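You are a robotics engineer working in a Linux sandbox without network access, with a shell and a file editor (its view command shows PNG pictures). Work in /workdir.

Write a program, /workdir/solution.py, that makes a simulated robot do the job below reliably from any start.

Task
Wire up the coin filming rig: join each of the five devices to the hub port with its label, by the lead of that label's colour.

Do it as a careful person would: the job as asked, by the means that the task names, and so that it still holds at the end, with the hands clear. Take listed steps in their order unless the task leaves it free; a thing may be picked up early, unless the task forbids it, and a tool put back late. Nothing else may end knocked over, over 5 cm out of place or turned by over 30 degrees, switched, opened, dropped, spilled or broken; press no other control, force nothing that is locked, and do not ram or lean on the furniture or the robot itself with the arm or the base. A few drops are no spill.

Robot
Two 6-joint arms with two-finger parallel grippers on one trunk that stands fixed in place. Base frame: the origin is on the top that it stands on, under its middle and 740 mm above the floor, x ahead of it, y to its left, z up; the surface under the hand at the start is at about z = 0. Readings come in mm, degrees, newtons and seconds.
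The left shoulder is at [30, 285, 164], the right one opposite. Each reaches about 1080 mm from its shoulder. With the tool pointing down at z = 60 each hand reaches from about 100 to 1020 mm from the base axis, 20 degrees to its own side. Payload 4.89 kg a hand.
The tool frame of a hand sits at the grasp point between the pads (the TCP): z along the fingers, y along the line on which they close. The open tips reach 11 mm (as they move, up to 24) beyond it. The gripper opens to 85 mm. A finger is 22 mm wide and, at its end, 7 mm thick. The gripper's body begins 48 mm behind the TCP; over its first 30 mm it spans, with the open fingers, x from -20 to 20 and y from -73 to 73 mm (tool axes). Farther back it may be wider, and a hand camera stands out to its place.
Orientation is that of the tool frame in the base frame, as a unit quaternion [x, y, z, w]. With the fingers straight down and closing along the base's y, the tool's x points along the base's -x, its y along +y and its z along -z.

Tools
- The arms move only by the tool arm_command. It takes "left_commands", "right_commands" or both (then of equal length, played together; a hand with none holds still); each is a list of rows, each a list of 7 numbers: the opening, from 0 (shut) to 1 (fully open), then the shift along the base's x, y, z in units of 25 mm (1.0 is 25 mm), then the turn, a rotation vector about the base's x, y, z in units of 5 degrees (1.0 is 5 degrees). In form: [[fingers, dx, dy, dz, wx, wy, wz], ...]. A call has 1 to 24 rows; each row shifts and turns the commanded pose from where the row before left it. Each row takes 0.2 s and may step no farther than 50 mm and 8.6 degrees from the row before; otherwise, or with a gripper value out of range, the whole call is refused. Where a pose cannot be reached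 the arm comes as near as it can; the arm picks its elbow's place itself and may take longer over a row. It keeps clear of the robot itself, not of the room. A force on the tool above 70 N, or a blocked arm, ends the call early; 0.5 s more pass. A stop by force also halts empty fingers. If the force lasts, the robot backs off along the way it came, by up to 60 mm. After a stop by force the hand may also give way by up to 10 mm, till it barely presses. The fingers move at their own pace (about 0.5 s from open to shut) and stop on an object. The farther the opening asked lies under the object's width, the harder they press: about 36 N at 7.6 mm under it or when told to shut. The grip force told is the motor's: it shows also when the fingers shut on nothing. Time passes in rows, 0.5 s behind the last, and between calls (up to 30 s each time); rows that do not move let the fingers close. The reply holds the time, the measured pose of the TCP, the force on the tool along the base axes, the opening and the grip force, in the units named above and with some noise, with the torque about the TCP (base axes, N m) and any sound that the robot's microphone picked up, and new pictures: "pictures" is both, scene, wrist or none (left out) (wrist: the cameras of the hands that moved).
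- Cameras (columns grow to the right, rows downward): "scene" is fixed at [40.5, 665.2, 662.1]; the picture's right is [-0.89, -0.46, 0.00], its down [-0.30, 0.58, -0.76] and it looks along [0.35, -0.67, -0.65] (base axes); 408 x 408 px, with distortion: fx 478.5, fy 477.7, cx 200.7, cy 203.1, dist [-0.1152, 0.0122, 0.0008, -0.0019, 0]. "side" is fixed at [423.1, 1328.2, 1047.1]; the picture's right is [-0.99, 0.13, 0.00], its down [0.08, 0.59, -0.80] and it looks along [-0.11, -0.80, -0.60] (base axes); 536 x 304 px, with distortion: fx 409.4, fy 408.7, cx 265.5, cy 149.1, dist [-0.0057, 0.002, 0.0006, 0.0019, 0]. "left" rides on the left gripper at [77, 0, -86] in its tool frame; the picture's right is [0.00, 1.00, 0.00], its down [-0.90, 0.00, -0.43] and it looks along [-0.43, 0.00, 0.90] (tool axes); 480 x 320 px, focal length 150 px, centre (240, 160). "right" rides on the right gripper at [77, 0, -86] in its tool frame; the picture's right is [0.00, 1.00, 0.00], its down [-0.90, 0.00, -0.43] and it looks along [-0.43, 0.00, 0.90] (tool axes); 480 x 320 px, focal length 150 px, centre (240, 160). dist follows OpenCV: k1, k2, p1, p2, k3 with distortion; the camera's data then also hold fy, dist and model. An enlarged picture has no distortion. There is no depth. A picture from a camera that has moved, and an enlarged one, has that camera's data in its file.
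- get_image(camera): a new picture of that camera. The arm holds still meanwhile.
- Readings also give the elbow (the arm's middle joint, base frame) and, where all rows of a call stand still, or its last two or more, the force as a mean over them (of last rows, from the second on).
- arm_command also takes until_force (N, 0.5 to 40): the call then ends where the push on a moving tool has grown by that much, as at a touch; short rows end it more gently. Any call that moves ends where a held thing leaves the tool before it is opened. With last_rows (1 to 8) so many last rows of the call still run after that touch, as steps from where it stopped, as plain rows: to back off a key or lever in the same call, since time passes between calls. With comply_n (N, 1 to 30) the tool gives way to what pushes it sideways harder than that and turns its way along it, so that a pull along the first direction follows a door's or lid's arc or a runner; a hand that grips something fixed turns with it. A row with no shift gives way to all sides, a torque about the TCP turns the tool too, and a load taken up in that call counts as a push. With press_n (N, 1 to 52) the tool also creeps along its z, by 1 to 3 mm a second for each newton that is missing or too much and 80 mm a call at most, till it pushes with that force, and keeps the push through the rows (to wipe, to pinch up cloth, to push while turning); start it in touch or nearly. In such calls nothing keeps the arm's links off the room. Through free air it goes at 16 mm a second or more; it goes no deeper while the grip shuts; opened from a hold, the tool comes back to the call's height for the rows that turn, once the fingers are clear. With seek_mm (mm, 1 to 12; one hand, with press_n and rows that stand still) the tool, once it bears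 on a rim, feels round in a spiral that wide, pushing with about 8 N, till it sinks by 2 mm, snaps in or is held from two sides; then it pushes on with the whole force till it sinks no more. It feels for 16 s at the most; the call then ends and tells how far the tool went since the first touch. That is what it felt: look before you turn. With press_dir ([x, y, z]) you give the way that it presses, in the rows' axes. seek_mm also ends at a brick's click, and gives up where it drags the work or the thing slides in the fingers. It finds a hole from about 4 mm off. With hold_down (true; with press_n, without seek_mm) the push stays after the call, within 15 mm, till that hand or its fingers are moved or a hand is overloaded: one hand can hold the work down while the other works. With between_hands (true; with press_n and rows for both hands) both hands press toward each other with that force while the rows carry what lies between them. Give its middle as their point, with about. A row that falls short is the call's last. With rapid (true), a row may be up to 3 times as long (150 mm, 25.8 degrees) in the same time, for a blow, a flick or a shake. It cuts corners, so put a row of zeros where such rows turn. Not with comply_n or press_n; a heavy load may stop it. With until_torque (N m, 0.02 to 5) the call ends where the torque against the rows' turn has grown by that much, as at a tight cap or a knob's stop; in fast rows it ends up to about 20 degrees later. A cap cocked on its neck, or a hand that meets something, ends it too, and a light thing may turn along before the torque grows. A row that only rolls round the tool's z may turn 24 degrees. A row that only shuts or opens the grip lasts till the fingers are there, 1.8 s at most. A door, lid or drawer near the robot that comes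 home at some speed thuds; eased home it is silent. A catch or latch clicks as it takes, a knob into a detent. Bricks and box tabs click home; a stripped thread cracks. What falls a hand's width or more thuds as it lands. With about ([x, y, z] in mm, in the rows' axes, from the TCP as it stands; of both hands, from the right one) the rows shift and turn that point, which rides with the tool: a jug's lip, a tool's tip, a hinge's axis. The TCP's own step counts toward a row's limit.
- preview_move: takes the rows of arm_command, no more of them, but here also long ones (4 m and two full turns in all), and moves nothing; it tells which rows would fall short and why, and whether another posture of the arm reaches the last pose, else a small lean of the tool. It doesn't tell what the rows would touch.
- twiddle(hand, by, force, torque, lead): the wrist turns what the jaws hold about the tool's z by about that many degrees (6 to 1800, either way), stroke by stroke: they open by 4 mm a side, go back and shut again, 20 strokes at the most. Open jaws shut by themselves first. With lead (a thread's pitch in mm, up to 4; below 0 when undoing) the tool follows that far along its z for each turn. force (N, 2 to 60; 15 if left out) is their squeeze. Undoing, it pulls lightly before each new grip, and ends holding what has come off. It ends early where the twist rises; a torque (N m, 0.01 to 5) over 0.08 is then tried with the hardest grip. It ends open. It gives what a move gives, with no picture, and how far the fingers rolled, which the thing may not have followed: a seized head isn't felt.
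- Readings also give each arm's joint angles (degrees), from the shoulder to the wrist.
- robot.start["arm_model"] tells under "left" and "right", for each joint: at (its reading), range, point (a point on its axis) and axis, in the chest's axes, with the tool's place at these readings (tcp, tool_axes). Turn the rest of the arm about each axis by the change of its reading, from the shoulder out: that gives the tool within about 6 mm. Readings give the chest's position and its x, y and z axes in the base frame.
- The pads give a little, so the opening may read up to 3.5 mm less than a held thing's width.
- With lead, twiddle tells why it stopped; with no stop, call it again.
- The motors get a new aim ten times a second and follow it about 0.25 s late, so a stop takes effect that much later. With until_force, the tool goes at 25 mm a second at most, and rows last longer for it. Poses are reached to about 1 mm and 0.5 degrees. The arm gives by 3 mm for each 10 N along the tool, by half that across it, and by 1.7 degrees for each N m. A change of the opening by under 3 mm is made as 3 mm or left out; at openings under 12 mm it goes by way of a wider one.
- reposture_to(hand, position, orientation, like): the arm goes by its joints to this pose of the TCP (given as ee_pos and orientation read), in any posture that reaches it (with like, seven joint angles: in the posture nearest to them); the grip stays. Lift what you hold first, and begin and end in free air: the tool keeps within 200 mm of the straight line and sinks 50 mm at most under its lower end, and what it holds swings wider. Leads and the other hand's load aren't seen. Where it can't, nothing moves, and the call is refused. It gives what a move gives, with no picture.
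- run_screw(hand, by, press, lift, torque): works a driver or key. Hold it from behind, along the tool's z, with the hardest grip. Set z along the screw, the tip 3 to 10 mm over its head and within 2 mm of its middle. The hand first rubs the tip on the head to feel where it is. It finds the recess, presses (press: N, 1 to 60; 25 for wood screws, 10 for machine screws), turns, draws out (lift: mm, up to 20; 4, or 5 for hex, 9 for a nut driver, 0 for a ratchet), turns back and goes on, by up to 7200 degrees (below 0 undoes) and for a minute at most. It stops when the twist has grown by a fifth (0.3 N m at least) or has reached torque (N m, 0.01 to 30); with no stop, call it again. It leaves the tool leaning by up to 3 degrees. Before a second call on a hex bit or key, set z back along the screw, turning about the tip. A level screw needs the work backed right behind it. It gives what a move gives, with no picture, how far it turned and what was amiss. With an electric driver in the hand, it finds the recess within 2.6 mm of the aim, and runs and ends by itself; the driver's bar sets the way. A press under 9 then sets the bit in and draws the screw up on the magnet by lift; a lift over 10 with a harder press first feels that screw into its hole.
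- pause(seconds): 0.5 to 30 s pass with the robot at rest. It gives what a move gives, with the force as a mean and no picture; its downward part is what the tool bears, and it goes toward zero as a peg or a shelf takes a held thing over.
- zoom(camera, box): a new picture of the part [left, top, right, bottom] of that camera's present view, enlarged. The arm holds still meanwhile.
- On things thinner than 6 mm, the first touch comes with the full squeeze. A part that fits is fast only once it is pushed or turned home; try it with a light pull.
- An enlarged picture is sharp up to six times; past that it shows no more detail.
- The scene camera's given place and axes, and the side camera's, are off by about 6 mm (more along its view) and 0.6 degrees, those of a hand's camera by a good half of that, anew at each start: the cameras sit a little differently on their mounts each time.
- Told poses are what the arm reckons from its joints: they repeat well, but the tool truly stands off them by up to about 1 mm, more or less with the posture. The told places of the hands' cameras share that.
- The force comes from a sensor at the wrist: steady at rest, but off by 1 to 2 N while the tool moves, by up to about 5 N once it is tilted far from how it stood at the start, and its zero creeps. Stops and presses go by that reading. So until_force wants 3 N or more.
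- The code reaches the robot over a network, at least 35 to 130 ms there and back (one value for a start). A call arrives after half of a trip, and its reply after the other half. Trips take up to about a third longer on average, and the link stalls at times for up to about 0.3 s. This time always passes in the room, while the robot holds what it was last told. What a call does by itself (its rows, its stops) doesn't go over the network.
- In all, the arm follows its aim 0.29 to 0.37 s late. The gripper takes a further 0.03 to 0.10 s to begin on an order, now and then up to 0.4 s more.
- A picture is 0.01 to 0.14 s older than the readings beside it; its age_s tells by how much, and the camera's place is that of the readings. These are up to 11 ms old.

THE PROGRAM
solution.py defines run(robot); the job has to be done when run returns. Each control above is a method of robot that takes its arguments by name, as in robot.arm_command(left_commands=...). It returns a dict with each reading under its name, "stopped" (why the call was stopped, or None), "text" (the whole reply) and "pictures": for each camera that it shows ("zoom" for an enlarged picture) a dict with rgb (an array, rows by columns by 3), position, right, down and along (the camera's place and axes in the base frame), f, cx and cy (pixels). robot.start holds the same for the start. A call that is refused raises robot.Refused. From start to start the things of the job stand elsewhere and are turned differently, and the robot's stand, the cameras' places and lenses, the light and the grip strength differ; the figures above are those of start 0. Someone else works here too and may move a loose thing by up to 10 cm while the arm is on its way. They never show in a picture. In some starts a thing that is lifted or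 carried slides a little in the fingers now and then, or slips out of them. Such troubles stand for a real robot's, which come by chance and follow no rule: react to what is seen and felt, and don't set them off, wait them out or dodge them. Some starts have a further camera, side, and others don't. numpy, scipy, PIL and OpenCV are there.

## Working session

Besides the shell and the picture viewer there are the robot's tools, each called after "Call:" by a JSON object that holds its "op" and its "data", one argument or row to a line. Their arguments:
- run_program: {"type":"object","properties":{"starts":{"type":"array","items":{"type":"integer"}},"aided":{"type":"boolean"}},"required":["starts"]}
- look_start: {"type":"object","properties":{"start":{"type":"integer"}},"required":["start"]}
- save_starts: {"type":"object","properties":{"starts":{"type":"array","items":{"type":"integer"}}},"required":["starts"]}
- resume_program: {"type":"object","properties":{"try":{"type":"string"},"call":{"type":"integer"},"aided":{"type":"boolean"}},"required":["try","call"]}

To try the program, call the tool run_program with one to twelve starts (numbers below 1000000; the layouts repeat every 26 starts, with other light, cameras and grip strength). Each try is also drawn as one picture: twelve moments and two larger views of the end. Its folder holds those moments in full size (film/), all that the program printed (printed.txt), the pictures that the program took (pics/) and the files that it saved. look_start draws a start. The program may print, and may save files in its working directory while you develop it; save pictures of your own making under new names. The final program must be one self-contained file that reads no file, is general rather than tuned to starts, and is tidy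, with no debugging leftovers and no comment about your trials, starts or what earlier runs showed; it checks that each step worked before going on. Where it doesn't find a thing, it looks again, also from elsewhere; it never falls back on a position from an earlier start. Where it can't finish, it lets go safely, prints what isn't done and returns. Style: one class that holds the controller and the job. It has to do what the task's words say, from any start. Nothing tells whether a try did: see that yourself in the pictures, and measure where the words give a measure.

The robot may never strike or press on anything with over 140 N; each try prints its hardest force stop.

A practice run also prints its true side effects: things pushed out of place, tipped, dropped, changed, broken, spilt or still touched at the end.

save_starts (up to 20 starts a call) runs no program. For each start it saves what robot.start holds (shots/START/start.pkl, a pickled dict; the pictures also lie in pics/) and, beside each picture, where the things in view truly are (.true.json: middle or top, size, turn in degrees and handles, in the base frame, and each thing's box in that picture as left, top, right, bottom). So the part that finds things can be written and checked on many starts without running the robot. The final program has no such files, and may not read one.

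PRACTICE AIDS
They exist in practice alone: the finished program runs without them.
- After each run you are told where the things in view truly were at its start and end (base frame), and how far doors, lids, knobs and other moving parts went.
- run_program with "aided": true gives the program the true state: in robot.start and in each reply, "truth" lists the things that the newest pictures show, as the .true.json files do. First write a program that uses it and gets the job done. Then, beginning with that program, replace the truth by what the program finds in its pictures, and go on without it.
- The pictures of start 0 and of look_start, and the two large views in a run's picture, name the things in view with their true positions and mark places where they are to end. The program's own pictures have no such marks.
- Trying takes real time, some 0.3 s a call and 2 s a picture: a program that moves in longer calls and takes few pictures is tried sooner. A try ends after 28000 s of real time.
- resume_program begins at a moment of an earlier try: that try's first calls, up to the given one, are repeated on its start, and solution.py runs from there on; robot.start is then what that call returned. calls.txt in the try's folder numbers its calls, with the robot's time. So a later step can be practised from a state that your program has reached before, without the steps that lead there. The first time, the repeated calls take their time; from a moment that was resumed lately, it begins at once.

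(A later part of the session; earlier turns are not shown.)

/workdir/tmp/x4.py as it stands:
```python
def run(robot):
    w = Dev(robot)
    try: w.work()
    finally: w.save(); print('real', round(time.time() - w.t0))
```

```bash
cd /workdir && ls && wc -l src/*.py tmp/dev.py tmp/x4.py && cat mk.sh && cat src/a_head.py src/b_geom.py
```

```text
__pycache__
mk.sh
pics
runs
shots
solution.py
src
start0
tmp
   77 src/a_head.py
  144 src/b_geom.py
  125 src/b_move.py
  322 src/c_vision.py
  143 src/d_survey.py
  178 src/e_plan.py
  247 src/f_work.py
   40 tmp/dev.py
    4 tmp/x4.py
 1280 total
cat src/[a-y]_*.py tmp/dev.py tmp/$1.py > solution.py; python3 -m py_compile solution.py
"""Wire up the coin filming rig.

Each of the five leads goes from the hub port with its colour to the device with the same label.
Everything is found with the hand cameras. Lengths are in mm, angles in degrees, forces in N.

A pose is [x, y, z, yaw, roll, pitch]. A plug's pose is that of the middle of its housing, a
box's that of the middle of its front at port height; their x axis is the way a plug goes in.
A hand's pose is that of the point between its fingertips; with no roll and pitch the fingers
point straight down, and its camera rides behind it.
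"""
from types import SimpleNamespace

import cv2
import numpy as np
from scipy import ndimage
from scipy.optimize import least_squares
from scipy.spatial.distance import cdist
from scipy.spatial.transform import Rotation

HANDS = ("left", "right")
OTHER = {"left": "right", "right": "left"}
SIDE = {"left": 1, "right": -1}
DOWN = np.diag([-1.0, 1.0, -1.0])       # tool axes of a hand with no yaw, roll or pitch
FINGERTIP = 23.6                        # beyond the TCP, with the fingers nearly shut
BENCH = (480, 620)                      # how far ahead and to each side leads are looked for

# Plugs: housing width, rounding of its edges, length of the metal tip.
PLUGS = {"yellow": (12, 3.0, 10), "red": (12, 3.0, 14), "blue": (17, 1.3, 9),
         "white": (20, 1.3, 9), "green": (16, 1.3, 13)}
COLOURS = tuple(PLUGS)
HOUSING_LENGTH, HOUSING_HEIGHT = 26, 12
CORD, LEAD = 5, 480                     # thickness and length of a lead
PITCHES = (-25, -20, -15, -11, -8, -6, -4, -2, 0)      # of a hand that takes a plug to its port
FINGER_GAP = 3.5                        # between a housing and each open finger
HUES = {"yellow": 48, "red": 5, "blue": 213, "green": 122}
HUE_SPREAD = {"yellow": 17, "red": 17, "blue": 35, "green": 40}
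LEAST_RELIEF = {"yellow": 0.14, "red": 0.2, "blue": 0.15, "white": 0.17, "green": 0.12}

# How far a plug's pose may be off a guess: along, across, up, yaw, roll, pitch.
LYING = np.array([5, 5, 0.3, 15, 1, 1])
LOOSE = np.array([5, 5, 2, 15, 8, 5])
HELD = np.array([3, 0.3, 2, 0.7, 1, 4])
SEATED = np.array([5, 2, 0.1, 4, 1, 1])

# Boxes: name, half the width, usual distance along the row from the hub, and the block that holds
# what stands on it (from and to behind the front, half the width, from and to what height).
BOXES = {"yellow": ("ring light", 45, 360, (57, 84, 52, 60, 252)),
         "red": ("microphone", 40, 260, (48, 90, 20, 60, 193)),
         "blue": ("microscope", 43, 160, (22, 98, 20, 60, 211)),
         "hub": ("hub", 100, 0, (55, 95, 90, 60, 70)),
         "white": ("monitor", 65, -190, (62, 92, 74, 60, 182)),
         "green": ("video camera", 45, -330, (20, 98, 35, 178, 221))}
BOX_DEPTH, BOX_HEIGHT = 100, 60
PORT_HEIGHT, PORT_PITCH = 26, 38
PLATE, LABEL, LABEL_RISE = (30, 20.4), (34, 14), 20.4

# The room: walls, from the front of the row at the hub, and the camera mast between the arms.
BACK_WALL, SIDE_WALL = 310, -590
MAST_FOOT, MAST = ([-150, -45, 0], [55, 45, 110]), ([-250, -30, 0], [10, 30, 1000])
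MARGIN, LEAST_ROOM = 18, 5              # what an arm keeps from everything: on its way, at work

# The arms: foot of the left one, height of the shoulder, lengths of the links, sideways offset of
# the wrist, and the limits of the joints from the foot out.
FOOT, SHOULDER = np.array([60.0, 420.0, 0.0]), 164
UPPER_ARM, FOREARM, WRIST_LINK, HAND_LENGTH, WRIST_OFFSET = 425, 392, 100, 242, 134
JOINT_LIMITS = np.array([[-165, 165], [-90, 107], [12, 158.6], [-60, 265], [12, 165], [-172, 172]])
FOLD = 117.3                            # the elbow folds by this and a third of the next joint at most

# Balls that cover a hand, in the tool frame: x, y, z, radius. The first four are the fingers.
HAND_BALLS = np.array([
    [0, -13, 12, 11], [0, 13, 12, 11], [0, -17, -8, 13], [0, 17, -8, 13],
    [0, -34, -27, 12], [0, 34, -27, 12], [0, -44, -47, 12], [0, 44, -47, 12],
    [0, -52, -68, 14], [0, 52, -68, 14], [0, 0, -36, 19], [0, 0, -62, 30],
    [0, 0, -105, 41], [0, 0, -135, 39], [0, 0, -165, 39], [0, 0, -195, 42],
    [80, -14, -98, 24], [80, 14, -98, 24], [50, 0, -125, 25], [-44, 0, -93, 12], [-44, 0, -110, 12]])


class Wiring:
    """The controller of both arms and the job that they do."""

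    def __init__(self, robot):
        self.robot = robot
        self.state = robot.start
        self.heard, self.in_doubt = "", False
        self.boxes, self.slots = {}, {}
        self.calibrated, self.filled = set(), set()
        self.misses, self.random = [], np.random.default_rng(0)
        self.bench = np.array([365.0, 60.0])
        self.pose = {hand: self.measured(hand) for hand in HANDS}
        self.opening = {hand: 85.0 for hand in HANDS}
        self.mount_error = {hand: np.zeros(6) for hand in HANDS}
        self.mount_place, self.mount_axes = {}, {}
        for hand in HANDS:
            picture = robot.start["pictures"][hand]
            axes = np.array([picture["right"], picture["down"], picture["along"]], float)
            tool = Rotation.from_quat(self.state[hand + "_orientation"]).as_matrix()
            self.mount_place[hand] = axes @ np.subtract(picture["position"], self.state[hand + "_ee_pos"])
            self.mount_axes[hand] = axes @ tool

    # ------------------------------------------------------------------ poses

    @staticmethod
    def shift(x=0.0, y=0.0, z=0.0, yaw=0.0, roll=0.0, pitch=0.0):
        return np.array([x, y, z, yaw, roll, pitch], float)

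    @staticmethod
    def axes(pose):
        angles = np.array(pose, float)[..., 3:]
        turns = Rotation.from_euler("ZXY", angles.reshape(-1, 3), degrees=True)
        return turns.as_matrix().reshape(*angles.shape, 3)

    @staticmethod
    def as_pose(point, axes, yaw_near=0.0):
        turns = Rotation.from_matrix(axes.reshape(-1, 3, 3))
        angles = turns.as_euler("ZXY", degrees=True).reshape(axes.shape[:-1])
        angles[..., 0] += 360 * np.round((yaw_near - angles[..., 0]) / 360)
        return np.concatenate([point, angles], -1)

    def place(self, points, pose):
        """Points given in the frame of a pose, in the base frame."""
        return np.asarray(points, float) @ self.axes(pose).T + np.asarray(pose, float)[:3]

    def beside(self, pose, offset):
        """The pose that has this offset, itself a pose, in the frame of another."""
        pose, offset, axes = np.asarray(pose), np.asarray(offset), self.axes(pose)
        return self.as_pose(pose[..., :3] + (axes @ offset[..., :3, None])[..., 0],
                            axes @ self.axes(offset), pose[..., 3] + offset[..., 3])

    def offset(self, pose, other):
        """Another pose in the frame of this one."""
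        axes = self.axes(pose)
        return self.as_pose(np.subtract(other[:3], pose[:3]) @ axes, axes.T @ self.axes(other))

    def tool(self, poses):
        """The TCP and the tool axes of hand poses."""
        axes = self.axes(poses) @ DOWN
        return np.asarray(poses, float)[..., :3] - FINGERTIP * axes[..., 2], axes

    def measured(self, hand, yaw_near=0.0):
        axes = Rotation.from_quat(self.state[hand + "_orientation"]).as_matrix()
        return self.as_pose(self.state[hand + "_ee_pos"] + FINGERTIP * axes[:, 2], axes @ DOWN, yaw_near)

    # ------------------------------------------------------------------ keeping clear

    def arm(self, hand, poses):
        """For hand poses: balls that cover the arm, their radii, and its joint angles.

        The right arm is the mirror image of the left. The angles are NaN out of reach.
        """
        mirror = np.array([1, SIDE[hand], 1])
        tcp, axes = self.tool(np.atleast_2d(poses) * [*mirror, SIDE[hand], SIDE[hand], 1])
        up, shoulder = np.array([0.0, 0.0, 1.0]), FOOT + [0, 0, SHOULDER]
        wrist = tcp - HAND_LENGTH * axes[..., 2]
        with np.errstate(invalid="ignore", divide="ignore"):
            x, y, z = (wrist - shoulder).T
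            radius = np.sqrt(x ** 2 + y ** 2 - WRIST_OFFSET ** 2)
            pan = np.arctan2(y, x) + np.arctan2(WRIST_OFFSET, radius)
            out = np.c_[np.cos(pan), np.sin(pan), 0 * pan]
            across = np.cross(up, out)
            bend = np.arccos(-np.sum(axes[..., 2] * across, 1))
            link = np.cross(axes[..., 2], across) / np.sin(bend)[:, None]
            slope = np.arctan2(np.sum(link * out, 1), link[:, 2])
            radius, z = radius - WRIST_LINK * np.sin(slope), z - WRIST_LINK * np.cos(slope)
            elbow = np.arccos((radius ** 2 + z ** 2 - UPPER_ARM ** 2 - FOREARM ** 2)
                              / (2 * UPPER_ARM * FOREARM))
            lift = np.arctan2(radius, z) - np.arctan2(FOREARM * np.sin(elbow),
                                                      UPPER_ARM + FOREARM * np.cos(elbow))
        spin = np.arctan2(-np.sum(link * axes[..., 1], 1), -np.sum(link * axes[..., 0], 1))
        joints = np.degrees(np.c_[-pan, lift, elbow, lift + elbow + np.pi / 2 - slope, bend, spin])
        top = shoulder + UPPER_ARM * (np.sin(lift)[:, None] * out + np.cos(lift)[:, None] * up)
        knee = wrist - WRIST_LINK * link
        tubes = [(FOOT + 60 * up + 0 * out, shoulder + 0 * out, 2, 70),
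                 (shoulder - 70 * across, shoulder - 145 * across, 2, 66),
                 (shoulder - 138 * across, top - 138 * across, 9, 56),
                 (top - 145 * across, top, 3, 66),
                 (top - 7 * across, knee + 127 * across, 9, 46),
                 (knee + 145 * across, knee - 15 * across, 4, 47),
                 (knee, wrist + 15 * link, 3, 47),
                 (wrist, wrist - 15 * axes[..., 2], 2, 47)]
        balls = [tcp[:, None] + np.einsum("nij,kj->nki", axes, HAND_BALLS[:, :3])]
        balls += [np.linspace(a, b, count, axis=1) for a, b, count, _ in tubes]
        radii = np.concatenate([HAND_BALLS[:, 3]] + [[size] * count for _, _, count, size in tubes])
        return np.concatenate(balls, 1) * mirror, radii, joints

    def clearance(self, hand, poses, other, touching=None):
        """How far the arm keeps from everything at each pose, with the other hand at its own pose.

        Several poses of the other hand give a row for each. The fingers may touch the bench, and
        the box named by touching. Out of reach gives -100.
        """
        balls, radii, joints = self.arm(hand, poses)
        allowed = ((joints > JOINT_LIMITS[:, 0]) & (joints < JOINT_LIMITS[:, 1])).all(1)
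        allowed &= joints[:, 2] < FOLD + joints[:, 3] / 3
        allowed &= np.abs(joints[:, 5] - joints[:, 0] - SIDE[hand] * np.atleast_2d(poses)[:, 3]) < 150
        balls = balls[allowed]
        x, y, z = np.moveaxis(balls, 2, 0)
        hand_part, foot = slice(len(HAND_BALLS)), slice(len(HAND_BALLS), len(HAND_BALLS) + 2)
        lowest = z + 5
        lowest[:, :4] = lowest[:, foot] = 1000
        gaps = [lowest, self.bench[0] + BACK_WALL - x, y - self.bench[1] - SIDE_WALL]

        def block(local, low, high):
            return np.linalg.norm(local - np.clip(local, low, high), axis=2)

        for name, box in self.boxes.items():
            _, half, _, (front, back, top_half, bottom, top) = BOXES[name]
            local = (balls - [*box[:2], 0]) @ self.axes(box)
            low = block(local, [0, -half, 0], [BOX_DEPTH, half, BOX_HEIGHT])
            low[:, :4] += 30 * (name == touching)
            gaps += [low, block(local, [front, -top_half, bottom], [back, top_half, top])]
        gaps += [block(balls, *MAST_FOOT), block(balls, *MAST)]
        own = slice(foot.start, foot.start + 13)
        inner = np.linalg.norm(balls[:, hand_part, None] - balls[:, None, own], axis=3) - radii[own]
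        gaps = np.min(gaps, 0)
        gaps[:, hand_part] = np.minimum(gaps[:, hand_part], inner.min(2))
        others, sizes, _ = self.arm(OTHER[hand], other)
        rooms = np.full((len(others), len(allowed)), -100.0)
        for room, centres in zip(rooms, others):
            apart = (cdist(balls.reshape(-1, 3), centres) - sizes - 10).min(1)
            room[allowed] = (np.minimum(gaps, apart.reshape(gaps.shape)) - radii).min(1)
        return rooms if np.ndim(other) > 1 else rooms[0]
```

```bash
cd /workdir && cat src/f_work.py
```

```text
    # ------------------------------------------------------------------ handling a plug

    def roomiest(self, hand, poses):
        """The first of these poses that leaves the arm good room, else the one that leaves most."""
        return poses[np.argmax(np.minimum(self.clearance(hand, poses, self.pose[OTHER[hand]]), MARGIN))]

    def measure_plug(self, step):
        """Bring the hand over a plug, looking at it from two places on the way."""
        hand, colour, views = step.hand, step.colour, []
        hovers = [self.beside(step.pose, step.grasp + self.shift(x, side * y, 55, pitch=pitch))
                  for y in (70, 45, 20) for x, pitch in ((0, 5), (20, 10), (-20, 0)) for side in (-1, 1)]
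        self.travel(hand, self.roomiest(hand, hovers))
        for span in (90, 70):
            if views:
                self.travel(hand, self.beside(step.pose, step.grasp) + self.shift(z=25))
            views.append(self.look(hand, step.pose, span))
            pose, quality = self.fit_plug(views, colour, step.pose, LOOSE)
            if len(views) == 2: self.note("loose", pose, quality)
            if len(views) == 1 or (pose[2] < 7.3 and (np.abs(pose[4:]) < 4).all()):
                pose, quality = self.fit_plug(views, colour, np.r_[pose[:2], 6, pose[3], 0, 0], LYING)
            if quality < (0.3, 0.6)[len(views) - 1]:
                self.note("lost", pose, quality)
                raise RuntimeError(f"the {colour} plug is not as it was seen")
            step.pose = pose
        self.note("plug", step.pose, quality)

    def measure_lead(self, step):
        """Bring the hand over a stretch of lead and look where exactly that lies."""
        self.travel(step.hand, self.beside(step.pose, step.grasp) + self.shift(z=45))
        mask = self.chart([self.look(step.hand, step.pose, 130)]).masks[step.colour]
        options = self.beside(step.pose, [self.shift(y=y, yaw=yaw) for y in sorted(range(-14, 15), key=abs)
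                                          for yaw in (0, -12, 12, -24, 24)])
        stretch = np.mgrid[-12:13:3, -2:3, 0:1].reshape(3, -1).T
        shares = self.lookup(mask, np.array([self.place(stretch, pose) for pose in options])).mean(1)
        if shares.max() < 0.5:
            raise RuntimeError(f"the {step.colour} lead is not as it was seen")
        step.pose = options[shares.argmax()]

    def take(self, step):
        """Close the fingers on a plug's housing or on a lead; above other leads, if some lie there."""
        hand, width = step.hand, step.width
        self.travel(OTHER[hand], step.park)
        self.opening[hand] = wide = max(width, 9) + 2 * FINGER_GAP
        (self.measure_plug if width > CORD else self.measure_lead)(step)
        goal = self.beside(step.pose, step.grasp)
        goal[2] = max(goal[2], self.lowest(width, goal))
        self.settle(hand, goal + self.shift(z=14))
        if not self.play({hand: self.eased(hand, [self.pose[hand] - self.shift(z=14)], 4)}, until_force=6):
            self.note("blocked", self.measured(hand)[2] - goal[2])
            if self.pose[hand][2] > goal[2] + CORD + 0.5:
                raise RuntimeError(f"something lies beside the {step.colour} lead")
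            self.move(hand, self.pose[hand] + self.shift(z=0.7))
        if self.grip(hand, 0) > width + 2 and width > CORD:
            self.note("pinched", self.state[hand + "_opening"])
            self.grip(hand, wide)
            self.move(hand, goal + self.shift(z=CORD - 0.5))
            self.grip(hand, 0)
        if not -3.5 < self.state[hand + "_opening"] - width < 2:
            self.note("opening", self.state[hand + "_opening"])
            raise RuntimeError(f"the fingers have not closed on the {step.colour} lead as they should")
        step.held = self.offset(self.measured(hand, goal[3]), step.pose) * [1, 0, 1, 0, 0, 1]

    def lay_down(self, step, pose):
        """Carry what the hand holds to a pose on the bench."""
        goal = self.beside(pose, step.grasp)
        self.carry(step.hand, goal + self.shift(z=25))
        self.play({step.hand: self.eased(step.hand, [goal + self.shift(z=1)], 5)}, until_force=6)

    def lay_aside(self, step):
        """Move a plug or a lead to a handier place."""
        self.take(step)
        self.move(step.hand, self.pose[step.hand] + self.shift(z=25), step=15.0, until_force=6)
        self.lay_down(step, step.goal)
        self.let_go(step)

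    def ends_in_hand(self, step):
        """How far the hand's camera sees the two ends of the held housing from where they should be."""
        expected = self.beside(self.measured(step.hand), step.held)
        view = self.look(step.hand, expected, 70)
        pose, _ = self.fit_plug([view], step.colour, expected, HELD)
        ends = np.array([[HOUSING_LENGTH, 0, HOUSING_HEIGHT]]) * [[0.5], [-0.5]]
        rows = [self.project(view, self.place(ends, plug))[:, 1] for plug in (pose, expected)]
        return np.subtract(*rows) * self.pixel_size(view, expected[:3])

    def before_port(self, step, gap, side=0.0, rise=0.0):
        """The hand pose that holds the plug's tip this far in front of its port."""
        plug = self.beside(self.seat(step.colour, step.name), self.shift(-gap - PLUGS[step.colour][2], side, rise))
        return self.beside(plug, self.offset(step.held, np.zeros(6)))

    def carry(self, hand, goal):
        """Carry a plug low over the bench, stopping if its lead catches."""
        self.travel(hand, goal, ceiling=140, step=25.0, until_force=6)

    def measure_port(self, step):
        """Carry the plug to where the camera sees past it to the port, and measure the port."""
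        hand, near = step.hand, np.sign(self.pose[step.hand][1] - self.port(step.colour, step.name)[1]) or 1
        for sides in ((near, -near), (-near, near)):
            stands = [self.before_port(step, gap, side * 68, 38) * [1, 1, 1, 1, 1, lean]
                      for lean, gap in ((1, 25), (1, 12), (0.5, 12), (0, 12), (1, 50)) for side in sides]
            self.carry(hand, self.roomiest(hand, stands))
            port = self.port(step.colour, step.name)
            view = self.look(hand, port[:3] + [0, 0, 10], 110)
            pose, quality, _ = self.fit_ports(view, port, [0])
            if quality < 0.75:
                ports = [port for port in self.spot_ports(view) if port[1] == step.colour]
                quality, _, pose = max(ports, key=lambda port: port[0], default=(0, None, None))
            if quality > 0.7:
                self.note("port", pose[:4], self.offset(port, pose)[[0, 1, 3]], quality)
                self.move_box(step.colour, step.name, pose)
                return
        self.in_doubt = True
        raise RuntimeError(f"the {step.colour} port of the {BOXES[step.name][0]} is not where it was")

    def move_box(self, colour, name, port):
        """Take note that a port of a box now has this pose."""
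        self.boxes[name] = self.beside(port, self.offset(self.port(colour, name), self.boxes[name]))

    def push(self, step, **options):
        """Push the plug along its port until it snaps in; its box may slide back to the rail."""
        hand, port = step.hand, self.port(step.colour, step.name)
        ahead = np.r_[self.axes(port)[:, 0], 0, 0, 0]
        goal = self.pose[hand] + ahead * (max(self.bench[0] - port[0], 0) + PLUGS[step.colour][2] + 25)
        before = len(self.heard)
        for _ in range(4):
            self.play({hand: self.way([self.pose[hand], goal], 3.0)[1:]}, until_force=30, **options)
            if "limit" not in str(self.state["stopped"]):
                break
        self.note("pushed", self.offset(self.seat(step.colour, step.name), self.beside(self.measured(hand), step.held)), self.heard[before:], self.state[hand + "_wrist_force"])
        return "snap" in self.heard[before:].rpartition("pop")[2]

    def is_entered(self, step):
        """Whether the plug's tip is in the port; it then can't be lowered."""
        hand = step.hand
        self.move(hand, self.pose[hand] - np.r_[self.axes(self.port(step.colour, step.name))[:, 0], 0, 0, 0])
        start = self.pose[hand]
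        entered = not self.play({hand: self.way([start, start - self.shift(z=5)], 0.5)[1:]}, until_force=5)
        self.note("entered", entered, self.measured(hand)[2] - start[2], self.state[hand + "_wrist_force"])
        self.move(hand, self.pose[hand] + self.shift(z=0.5) if entered else start)
        return entered

    def plug_in(self, step):
        """Take a plug to its port and push it home, trying a little lower and higher if need be."""
        hand, colour, name = step.hand, step.colour, step.name
        self.take(step)
        first = self.ends_in_hand(step)
        self.move(hand, self.pose[hand] + self.shift(z=45), step=15.0, until_force=6)
        for rise in (0, 2, -2, 0):
            self.measure_port(step)
            ends = self.ends_in_hand(step)
            self.note("slip", ends - first, first)
            if np.minimum(np.abs(ends - first), np.abs(ends)).max() > 2.2:
                raise RuntimeError(f"the {colour} plug has slid in the fingers")
            self.move(hand, self.before_port(step, 5, rise=30), self.before_port(step, 5, rise=rise),
                      step=20.0, until_force=6)
            self.settle(hand, self.before_port(step, 3, rise=rise))
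            if self.push(step) or (self.is_entered(step) and self.push(step, comply_n=4)):
                break
            self.move(hand, self.before_port(step, 5, rise=rise), self.before_port(step, 5, rise=30), step=10.0)
        else:
            raise RuntimeError(f"the {colour} plug does not go into the {BOXES[name][0]}")
        slid = self.offset(self.seat(colour, name), self.beside(self.measured(hand), step.held))
        self.move_box(colour, name, self.beside(self.port(colour, name), self.shift(max(slid[0] - 1, 0), slid[1])))
        self.filled.add((colour, name))
        self.let_go(step)

    def let_go(self, step):
        """Open the fingers a little and draw the hand up."""
        step.held = None
        self.grip(step.hand, max(step.width, self.state[step.hand + "_opening"], 10) + 2 * FINGER_GAP)
        here, other = self.pose[step.hand], self.pose[OTHER[step.hand]]
        ahead = self.shift(*self.axes(here * [0, 0, 0, 1, 0, 0])[:, 0])
        ways = [[here + first * ahead, here + last * ahead + self.shift(z=50)]
                for first, last in ((0, 0), (-8, -8), (-16, -16), (0, 15), (-16, -30))]
        rooms = [self.clearance(step.hand, self.way([here, *way], 5)[-9:], other).min() for way in ways]
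        self.move(step.hand, *ways[np.argmax(np.minimum(rooms, 12))], step=15.0)

    def put_back(self, step):
        """After a setback, lay a plug that is still held back where it lay, and let go."""
        hand = step.hand
        if step.held is not None and self.state[hand + "_opening"] > 1.5:
            try:
                self.lay_down(step, step.pose)
            except RuntimeError:
                self.play({hand: self.eased(hand, [np.r_[self.pose[hand][:2], 8, self.pose[hand][3:]]], 5)},
                          until_force=6)
        if step.held is not None or self.pose[hand][2] < 25:
            self.let_go(step)

    # ------------------------------------------------------------------ the job

    def prepare(self):
        """Raise the hands, find the boxes and calibrate both cameras on the hub."""
        self.move_both({hand: [self.shift(*self.pose[hand][:2], max(self.pose[hand][2], 320)),
                               self.home(hand) + self.shift(z=70)] for hand in HANDS})
        self.find_boxes()
        for hand in HANDS:
            any(self.calibrate(hand, rise) for rise in (0, 20, 45))
            self.travel(hand, self.home(hand))
        self.find_boxes()
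        self.note({k[0]: v[[0, 1, 3]].round().astype(int).tolist() for k, v in self.boxes.items()}, self.bench, self.calibrated)

    def inspect(self):
        """Look at each filled port, and count it as empty again if its plug is not home."""
        self.move_both({hand: [self.home(hand, -15)] for hand in HANDS})
        for colour, name in sorted(self.filled):
            port = self.port(colour, name)
            view = self.look(HANDS[int(port[1] < 0)], port[:3] + [-10, 0, 5], 110)
            pose, seen, _ = self.fit_ports(view, port, [0])
            seat = self.beside(pose, self.shift(-HOUSING_LENGTH / 2))
            plug, quality = self.fit_plug([view], colour, seat, SEATED)
            self.note("inspect", colour, name, self.offset(port, pose)[[0, 1, 3]], seen, self.offset(seat, plug)[[0, 1, 3]], quality)
        self.heard = ""

    def next_step(self):
        """Take stock and say what to do next; None if nothing is left that can be done."""
        self.go_home()
        if self.in_doubt:
            self.find_boxes()
            self.in_doubt = False
        if len(self.filled) == 2 * len(COLOURS) or "pop" in self.heard:
            self.inspect()
        if len(self.filled) == 2 * len(COLOURS):
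            return None
        self.go_home()
        charts = [self.look_round(hand) for hand in HANDS]
        step = self.choose(self.loose_plugs(charts))
        if step is None:
            charts += [self.look_from_elsewhere(hand) for hand in HANDS]
            step = self.choose(self.loose_plugs(charts) or self.loose_ends(charts))
        return step

    def work(self):
        self.prepare()
        for _ in range(30):
            step = self.next_step()
            if step is None:
                break
            try:
                step.action(step)
            except RuntimeError as setback:
                self.note("SETBACK", setback)
                self.misses.append((step.colour, step.pose))
                self.put_back(step)
        self.go_home()
        self.note("filled", len(self.filled))
```

```bash
cd /workdir && cat src/b_move.py src/d_survey.py tmp/dev.py tmp/x4.py tmp/x5.py tmp/n.sh
```

```text
    def way(self, poses, step=25.0, turn=7.0):
        """Poses at even steps along the straight pieces between these."""
        way = [np.asarray(poses[0], float)]
        for a, b in zip(poses, poses[1:]):
            (tcp_a, tcp_b), (axes_a, axes_b) = self.tool([a, b])
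            angle = max(np.degrees(Rotation.from_matrix(axes_b @ axes_a.T).magnitude()),
                        np.linalg.norm(np.subtract(b, a)[3:]))
            count = int(np.ceil(max(np.linalg.norm(tcp_b - tcp_a) / step, angle / turn, 1)))
            way += list(np.linspace(a, b, count + 1)[1:])
        return np.array(way)

    def route(self, hand, start, goal, other, ceiling=400, margin=MARGIN, rounds=1):
        """Waypoints from start to goal that keep the arm clear, or None."""
        ends = self.clearance(hand, [start, goal], other)
        if ends[1] < 0:
            return None

        def is_clear(*poses):
            way = self.way(poses)
            wanted = np.minimum.reduce([
                np.full(len(way), margin),
                ends[0] - 2 + 0.1 * np.linalg.norm(way[:, :3] - start[:3], axis=1),
                ends[1] - 2 + 0.1 * np.linalg.norm(way[:, :3] - goal[:3], axis=1)])
            return (self.clearance(hand, way, other) >= wanted).all()

        if is_clear(start, goal):
            return [goal]
        # Two trees of clear ways grow through random stops, from the start and from the goal.
        random, trees = np.random.default_rng(0), ([[start]], [[goal]])
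        for _ in range(rounds):
            stops = start + random.uniform(size=(200, 6)) * (goal - start)
            stops += random.uniform(size=(200, 1)) * random.normal(0, [100, 100, 0, 20, 0, 5], (200, 6))
            stops[:, 2] = random.uniform(60, ceiling, 200)
            stops = stops[self.clearance(hand, stops, other) > margin]
            for stop in stops[np.argsort(cdist(stops, [start, goal]).sum(1))]:
                ways = []
                for tree in trees:
                    nearest = sorted(tree[1:], key=lambda way: np.linalg.norm(way[-1] - stop))[:2]
                    way = next((way for way in tree[:1] + nearest if is_clear(way[-1], stop)), None)
                    if way:
                        ways.append(way)
                        tree.append(way + [stop])
                if len(ways) == 2:
                    return ways[0][1:] + [stop] + ways[1][::-1]
        return None

    # ------------------------------------------------------------------ moving

    def play(self, ways, **options):
        """Send each hand along its poses, one to a row. Gives False if that ended early."""
        length = max(map(len, ways.values()))
        for first in range(0, length, 24):
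            commands = {}
            for hand, way in ways.items():
                way = [self.pose[hand]] + [way[min(k, len(way) - 1)]
                                           for k in range(first, min(first + 24, length))]
                tcp, axes = self.tool(way)
                turns = Rotation.from_matrix(axes[1:] @ axes[:-1].transpose(0, 2, 1))
                commands[hand + "_commands"] = np.c_[
                    np.full(len(way) - 1, self.opening[hand] / 85), np.diff(tcp, axis=0) / 25,
                    turns.as_rotvec(degrees=True) / 5].tolist()
                self.pose[hand] = np.array(way[-1], float)
            self.state = self.robot.arm_command(**commands, pictures="none", **options)
            self.heard += str(self.state.get("heard", ""))
            short = any("out of reach" in key for key in self.state)
            if self.state["stopped"] or short or "press_n" in options:
                for hand in ways:
                    self.pose[hand] = self.measured(hand, self.pose[hand][3])
                return False
        return True

    def eased(self, hand, points, step):
        """Rows through these waypoints that slow down at each."""
        rows, last = [], self.pose[hand]
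        for point in points:
            if np.abs(point - last).max() > 0.01:
                way = self.way([last, point], step)
                rows += [*way[1:-1], 0.7 * point + 0.3 * way[-2], point]
            last = point
        return rows + [last]

    def move(self, hand, *points, step=40.0, **options):
        """Move a hand through free air, straight from waypoint to waypoint."""
        if not self.play({hand: self.eased(hand, points, step)}, **options):
            raise RuntimeError(f"the {hand} arm was stopped on its way ({self.state['stopped']})")

    def travel(self, hand, goal, ceiling=400, **options):
        """Move a hand to a pose by a way that is clear."""
        if np.abs(goal - self.pose[hand]).max() < 0.1:
            return
        for margin, rounds in ((MARGIN, 1), (10, 1), (LEAST_ROOM, 4), (0, 8)):
            points = self.route(hand, self.pose[hand], goal, self.pose[OTHER[hand]], ceiling, margin, rounds)
            if points is not None:
                return self.move(hand, *points, **options)
        raise RuntimeError(f"the {hand} arm has no clear way")

    def settle(self, hand, goal):
        """Move a hand to a pose nearby and take out what it then still stands off."""
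        self.move(hand, goal, step=15.0)
        error = goal - self.measured(hand, goal[3])
        if np.abs(error[:3]).max() > 0.25:
            self.move(hand, self.pose[hand] + np.clip(error, -2, 2))

    def grip(self, hand, opening):
        """Set the fingers and give the opening that they reach."""
        self.opening[hand] = opening
        self.play({hand: [self.pose[hand]] * 3})
        return self.state[hand + "_opening"]

    def move_both(self, goals):
        """Move both hands straight, each within its own half of the bench."""
        if not self.play({hand: self.eased(hand, goals[hand], 40.0) for hand in goals}):
            raise RuntimeError(f"an arm was stopped on its way ({self.state['stopped']})")

    @staticmethod
    def home(hand, pitch=0.0):
        """The pose from which a hand looks over its half of the bench."""
        return np.array([270 - 1.5 * pitch, 286 * SIDE[hand], 246, 0, 0, pitch])

    @staticmethod
    def parking(hand):
        """Poses in which a hand is out of the other one's way."""
        return [np.array([x, y * SIDE[hand], z, 0, 0, 0], float)
                for x, y, z in ((270, 286, 246), (380, 340, 340), (560, 300, 400), (330, 640, 330))]

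    # ------------------------------------------------------------------ taking stock

    def name_ports(self, ports):
        """The poses of the boxes that these ports belong to."""
        def hub_from(colour, pose):
            return self.beside(pose, np.array([0, -self.slots[colour], 0, 0, 0, 0]))

        def neighbours(pose):
            return any(abs(np.linalg.norm(other[:2] - pose[:2]) - PORT_PITCH) < 4 for *_, other in ports)

        on_hub = [(colour, pose) for _, colour, pose in ports if neighbours(pose)]
        if not self.slots and {colour for colour, _ in on_hub} == set(COLOURS):
            order = sorted(COLOURS, key=lambda c: np.median([p[1] for k, p in on_hub if k == c]))
            self.slots = {colour: PORT_PITCH * (k - 2) for k, colour in enumerate(order)}
        boxes = {}
        if self.slots and on_hub:
            boxes["hub"] = np.median([hub_from(*port) for port in on_hub], 0)
        hub = boxes.get("hub", self.boxes.get("hub"))
        for _, colour, pose in sorted(ports, key=lambda port: port[0]):
            if hub is not None and not neighbours(pose) and np.linalg.norm(pose[:2] - hub[:2]) > 110:
                boxes[colour] = pose
        return boxes

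    def find_boxes(self):
        """Find the hub and the devices, from farther places where one is missing."""
        ports = []
        for shift, pitch in ((0, -15), (-50, -8), (50, -8), (-110, -20)):
            self.move_both({hand: [self.home(hand, pitch) + [0, shift * SIDE[hand], 0, 0, 0, 0]]
                            for hand in HANDS})
            for hand in HANDS:
                for y in (-170, 30, 230):
                    view = self.look(hand, [390, self.pose[hand][1] - y * SIDE[hand], 36], 330)
                    ports += self.spot_ports(view)
            self.boxes.update(self.name_ports(ports))
            if len(self.boxes) == len(BOXES):
                break
        if "hub" not in self.boxes:
            raise RuntimeError("the hub is not to be seen")
        self.bench = np.array([
            max(self.place([[BOX_DEPTH, y * BOXES[name][1], 0] for y in (-1, 1)], box)[:, 0].max()
                for name, box in self.boxes.items()) - BOX_DEPTH,
            np.median([box[1] - BOXES[name][2] for name, box in self.boxes.items()])])

    def calibrate(self, hand, rise):
        """Work out how a camera sits on its hand by looking at the hub from several sides."""
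        offsets, sightings = list(self.slots.values()), []
        for stand in ([-90, 60, 100, -65, 0, -15], [-120, 0, 150, 0, 0, -15],
                      [-75, 0, 65, 0, 0, -35], [-90, -60, 100, 65, 0, -15])[::SIDE[hand]]:
            goal = self.beside(self.boxes["hub"], stand + self.shift(z=rise))
            if self.clearance(hand, goal, self.pose[OTHER[hand]])[0] < 5:
                continue
            self.travel(hand, goal)
            view = self.look(hand, self.boxes["hub"][:3] + [0, 0, 10], 215)
            hub = self.name_ports(self.spot_ports(view)).get("hub")
            if hub is not None:
                hub, quality, edges = self.fit_ports(view, hub, offsets)
                if quality > 0.45:
                    sightings.append((view, edges))
                    self.boxes["hub"] = hub
        if len(sightings) < 3:
            return False

        def misfit(free):
            hub = [*free[6:8], PORT_HEIGHT, free[8], 0, 0]
            return np.concatenate([self.rim_misfit(self.mounted(view, free[:6]), hub, *edges)
                                   for view, edges in sightings] + [free[:6] / [4, 4, 6, .1, .1, .1]])

        fit = least_squares(misfit, np.r_[np.zeros(6), self.boxes["hub"][[0, 1, 3]]], loss="soft_l1")
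        if np.std(fit.fun) > 0.8:
            return False
        self.mount_error[hand] = fit.x[:6]
        self.calibrated.add(hand)
        self.boxes["hub"] = np.array([*fit.x[6:8], PORT_HEIGHT, fit.x[8], 0, 0])
        return True

    def look_round(self, hand):
        """A chart of the bench as a hand sees it from where it is."""
        return self.chart([self.zoom(hand, (column, row), 180)
                           for column in (160, 320) for row in (60, 140)])

    def port(self, colour, name):
        box = self.shift(*self.boxes[name][:2], PORT_HEIGHT, self.boxes[name][3])
        return self.beside(box, self.shift(y=self.slots[colour] if name == "hub" else 0))

    def seat(self, colour, name):
        """The pose of a plug that is home in a port."""
        return self.beside(self.port(colour, name), self.shift(-HOUSING_LENGTH / 2))

    def free_ports(self, colour):
        """The boxes whose port of this colour is still empty, from right to left."""
        names = [name for name in (colour, "hub") if name in self.boxes and (colour, name) not in self.filled]
        return sorted(names, key=lambda name: self.boxes[name][1])

    def go_home(self):
        for hand in sorted(HANDS, key=lambda hand: self.pose[hand][2]):
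            self.travel(hand, self.home(hand))

    def look_from_elsewhere(self, hand):
        """A chart of the bench from a place picked at random."""
        places = self.home(hand) + self.random.normal(0, [50, 140, 0, 20, 0, 5], (30, 6))
        self.travel(hand, self.roomiest(hand, places))
        chart = self.look_round(hand)
        self.travel(hand, self.home(hand))
        return chart

    def is_seated(self, chart, colour, pose, reach):
        """Whether a chart shows a plug that is home in its port about at this pose."""
        eye = chart.views[0].eye
        seats = [self.seat(*port)[:3] for port in self.filled if port[0] == colour]
        return any(np.linalg.norm(eye + (seat - eye) * (eye[2] - 6) / (eye[2] - seat[2]) - pose[:3]) < reach
                   for seat in seats)

    def loose_plugs(self, charts):
        """The plugs that these charts show lying on the bench."""
        found = [SimpleNamespace(colour=colour, pose=pose, quality=quality, chart=chart)
                 for chart in charts for colour in filter(self.free_ports, COLOURS)
                 for quality, pose in self.spot_plugs(chart, colour)
                 if not self.is_seated(chart, colour, pose, 22) and self.misses_near(colour, pose) < 3]
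        plugs = []
        for plug in sorted(found, key=lambda plug: np.linalg.norm(
                plug.pose[:3] - plug.chart.views[0].eye) / 500 - plug.quality):
            alike = [other for other in plugs if other.colour == plug.colour]
            if all(np.linalg.norm(plug.pose[:3] - other.pose[:3]) > 14 for other in alike):
                plugs.append(plug)
        return plugs

    def loose_ends(self, charts):
        """Where leads pass out of sight whose plugs are not to be made out, as plugs of no quality."""
        ends = []
        for colour in filter(self.free_ports, COLOURS):
            chart = max(charts, key=lambda chart: chart.masks[colour].sum())
            cells = np.argwhere(chart.masks[colour]) - [0, BENCH[1]]
            if len(cells) == 0:
                continue
            lead = max((self.trace(chart, colour, self.shift(*cell, 6, self.random.uniform(0, 360)))
                        for cell in self.random.choice(cells, 200)), key=len)
            for _ in range(2):
                pose = lead[-1] + self.shift(yaw=180)
                lead = self.trace(chart, colour, pose)
                if len(lead) > 8 and not self.is_seated(chart, colour, pose, 60):
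                    ends.append(SimpleNamespace(colour=colour, pose=pose, quality=0, chart=chart))
        return ends



import pickle, time
np.set_printoptions(suppress=True, precision=2, linewidth=200)
class Dev(Wiring):
    def __init__(s, robot):
        s.log = []; s.t0 = time.time()
        super().__init__(robot)
    def note(s, *a):
        with open('notes.txt', 'a') as f:
            print(f"[{s.state['clock']:.0f}]", *[round(float(x), 2) if isinstance(x, (float, np.floating)) else x for x in a], file=f)
        if a and isinstance(a[0], str) and a[0] in ('SETBACK', 'filled'): print(f"[{s.state['clock']:.0f}]", *a)
    def zoom(s, hand, middle, width):
        v = super().zoom(hand, middle, width)
        import sys
        f = sys._getframe(1); tag = f.f_code.co_name
        while tag in ('look', '<listcomp>'): f = f.f_back; tag = f.f_code.co_name
        d = dict(vars(v)); d['rgb'] = d['rgb'].astype(np.uint8)
        d.update(tag=tag, clock=s.state['clock'], pose=s.measured(hand), opening=s.state[hand + '_opening'])
        s.log.append(d); v.n = len(s.log) - 1
        return v
    def save(s):
        st = {k: v for k, v in vars(s).items() if k not in ('robot', 'state')}
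        pickle.dump(st, open('dev.pkl', 'wb'))
    def show(s, hand, tag=''):
        r = s.state
        extra = {k: r[k] for k in r if not k.startswith(('left_', 'right_', 'chest')) and k not in ('clock', 'stopped', 'text', 'pictures', 'truth') and 'allow' not in k}
        s.note(tag, s.measured(hand), 'F', r[hand + '_wrist_force'], r[hand + '_opening'], r['stopped'], extra)
def resumed(robot, run):
    import glob
    st = pickle.load(open(glob.glob(f'/workdir/runs/{run}*/dev.pkl')[0], 'rb'))
    state = robot.start
    w = Dev.__new__(Dev); vars(w).update(st); w.robot = robot; w.state = state; w.log = []
    state['pictures'] = pickle.load(open('/workdir/shots/0/start.pkl', 'rb'))['pictures']
    w.pose = {h: w.measured(h, w.pose[h][3]) for h in HANDS}
    return w
def rows_for(w, way, opening=.4):
    tcp, axes = w.tool(way)
    turns = Rotation.from_matrix(axes[1:] @ axes[:-1].transpose(0, 2, 1))
    return np.c_[np.full(len(way) - 1, opening), np.diff(tcp, axis=0) / 25, turns.as_rotvec(degrees=True) / 5].tolist()
def run(robot):
    w = Dev(robot)
    try: w.work()
    finally: w.save(); print('real', round(time.time() - w.t0))
def run(robot):
    import os
    w = Dev(robot)
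    n = int(os.getcwd().split('start')[-1]) if 'start' in os.getcwd() else 0
    colour = {0: 'white', 26: 'red', 52: 'blue', 78: 'yellow'}[n]
    try:
        w.prepare()
        plugs, _ = w.survey()
        plug = max([p for p in plugs if p.colour == colour], key=lambda p: p.pose[0]); plug.name = 'hub'
        step = w.plug_step(plug); hand = step.hand
        w.take(step)
        w.move(hand, w.pose[hand] + w.shift(z=45), step=15.0)
        for dy, dz in ((0, -2), (0, 2), (2, 0), (0, -3), (-3, 0), (0, 3), (3, -3), (0, 4.5), (4.5, 0)):
            w.measure_port(step)
            ends = w.ends_in_hand(step)
            w.move(hand, w.before_port(step, 5, rise=30), w.before_port(step, 5, dy, dz), step=20.0)
            w.settle(hand, w.before_port(step, 3, dy, dz))
            port = w.port(colour, 'hub'); ahead = np.r_[w.axes(port)[:, 0], 0, 0, 0]
            goal = w.pose[hand] + ahead * 50; w.heard = ''
            w.play({hand: w.way([w.pose[hand], goal], 3.0)[1:]}, until_force=18)
            off = lambda: w.offset(w.seat(colour, 'hub'), w.beside(w.measured(hand), step.held))
            w.note('P1', (dy, dz), 'ends', ends, off(), w.heard, w.state[hand + '_wrist_force'])
            if 'snap' not in w.heard:
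                t = w.state['clock']
                w.play({hand: [w.pose[hand]] * 2}, press_n=32, seek_mm=6, press_dir=ahead[:3].tolist())
                w.note('  seek', off(), w.heard, w.state[hand + '_wrist_force'], round(w.state['clock'] - t), {k: v for k, v in w.state.items() if not k.startswith(('left_', 'right_', 'chest')) and k not in ('clock', 'text', 'pictures', 'heard') and 'allow' not in k})
            w.heard = ''
            w.play({hand: w.eased(hand, [w.pose[hand] - 22 * ahead], 3)})
            w.note('  out', w.heard, w.state['stopped'])
            w.move(hand, w.pose[hand] + w.shift(z=30))
    finally:
        w.save()
# n.sh RUNDIR : condensed notes
sed 's/array//g; s/stopped in row.*//; s/  */ /g; s/np.float64//g; s/(\[/[/g; s/\])/]/g; s/\. / /g; s/\.\]/]/g; s/\.,/,/g; s/\[ /[/g' runs/$1/notes.txt | cut -c1-170
```

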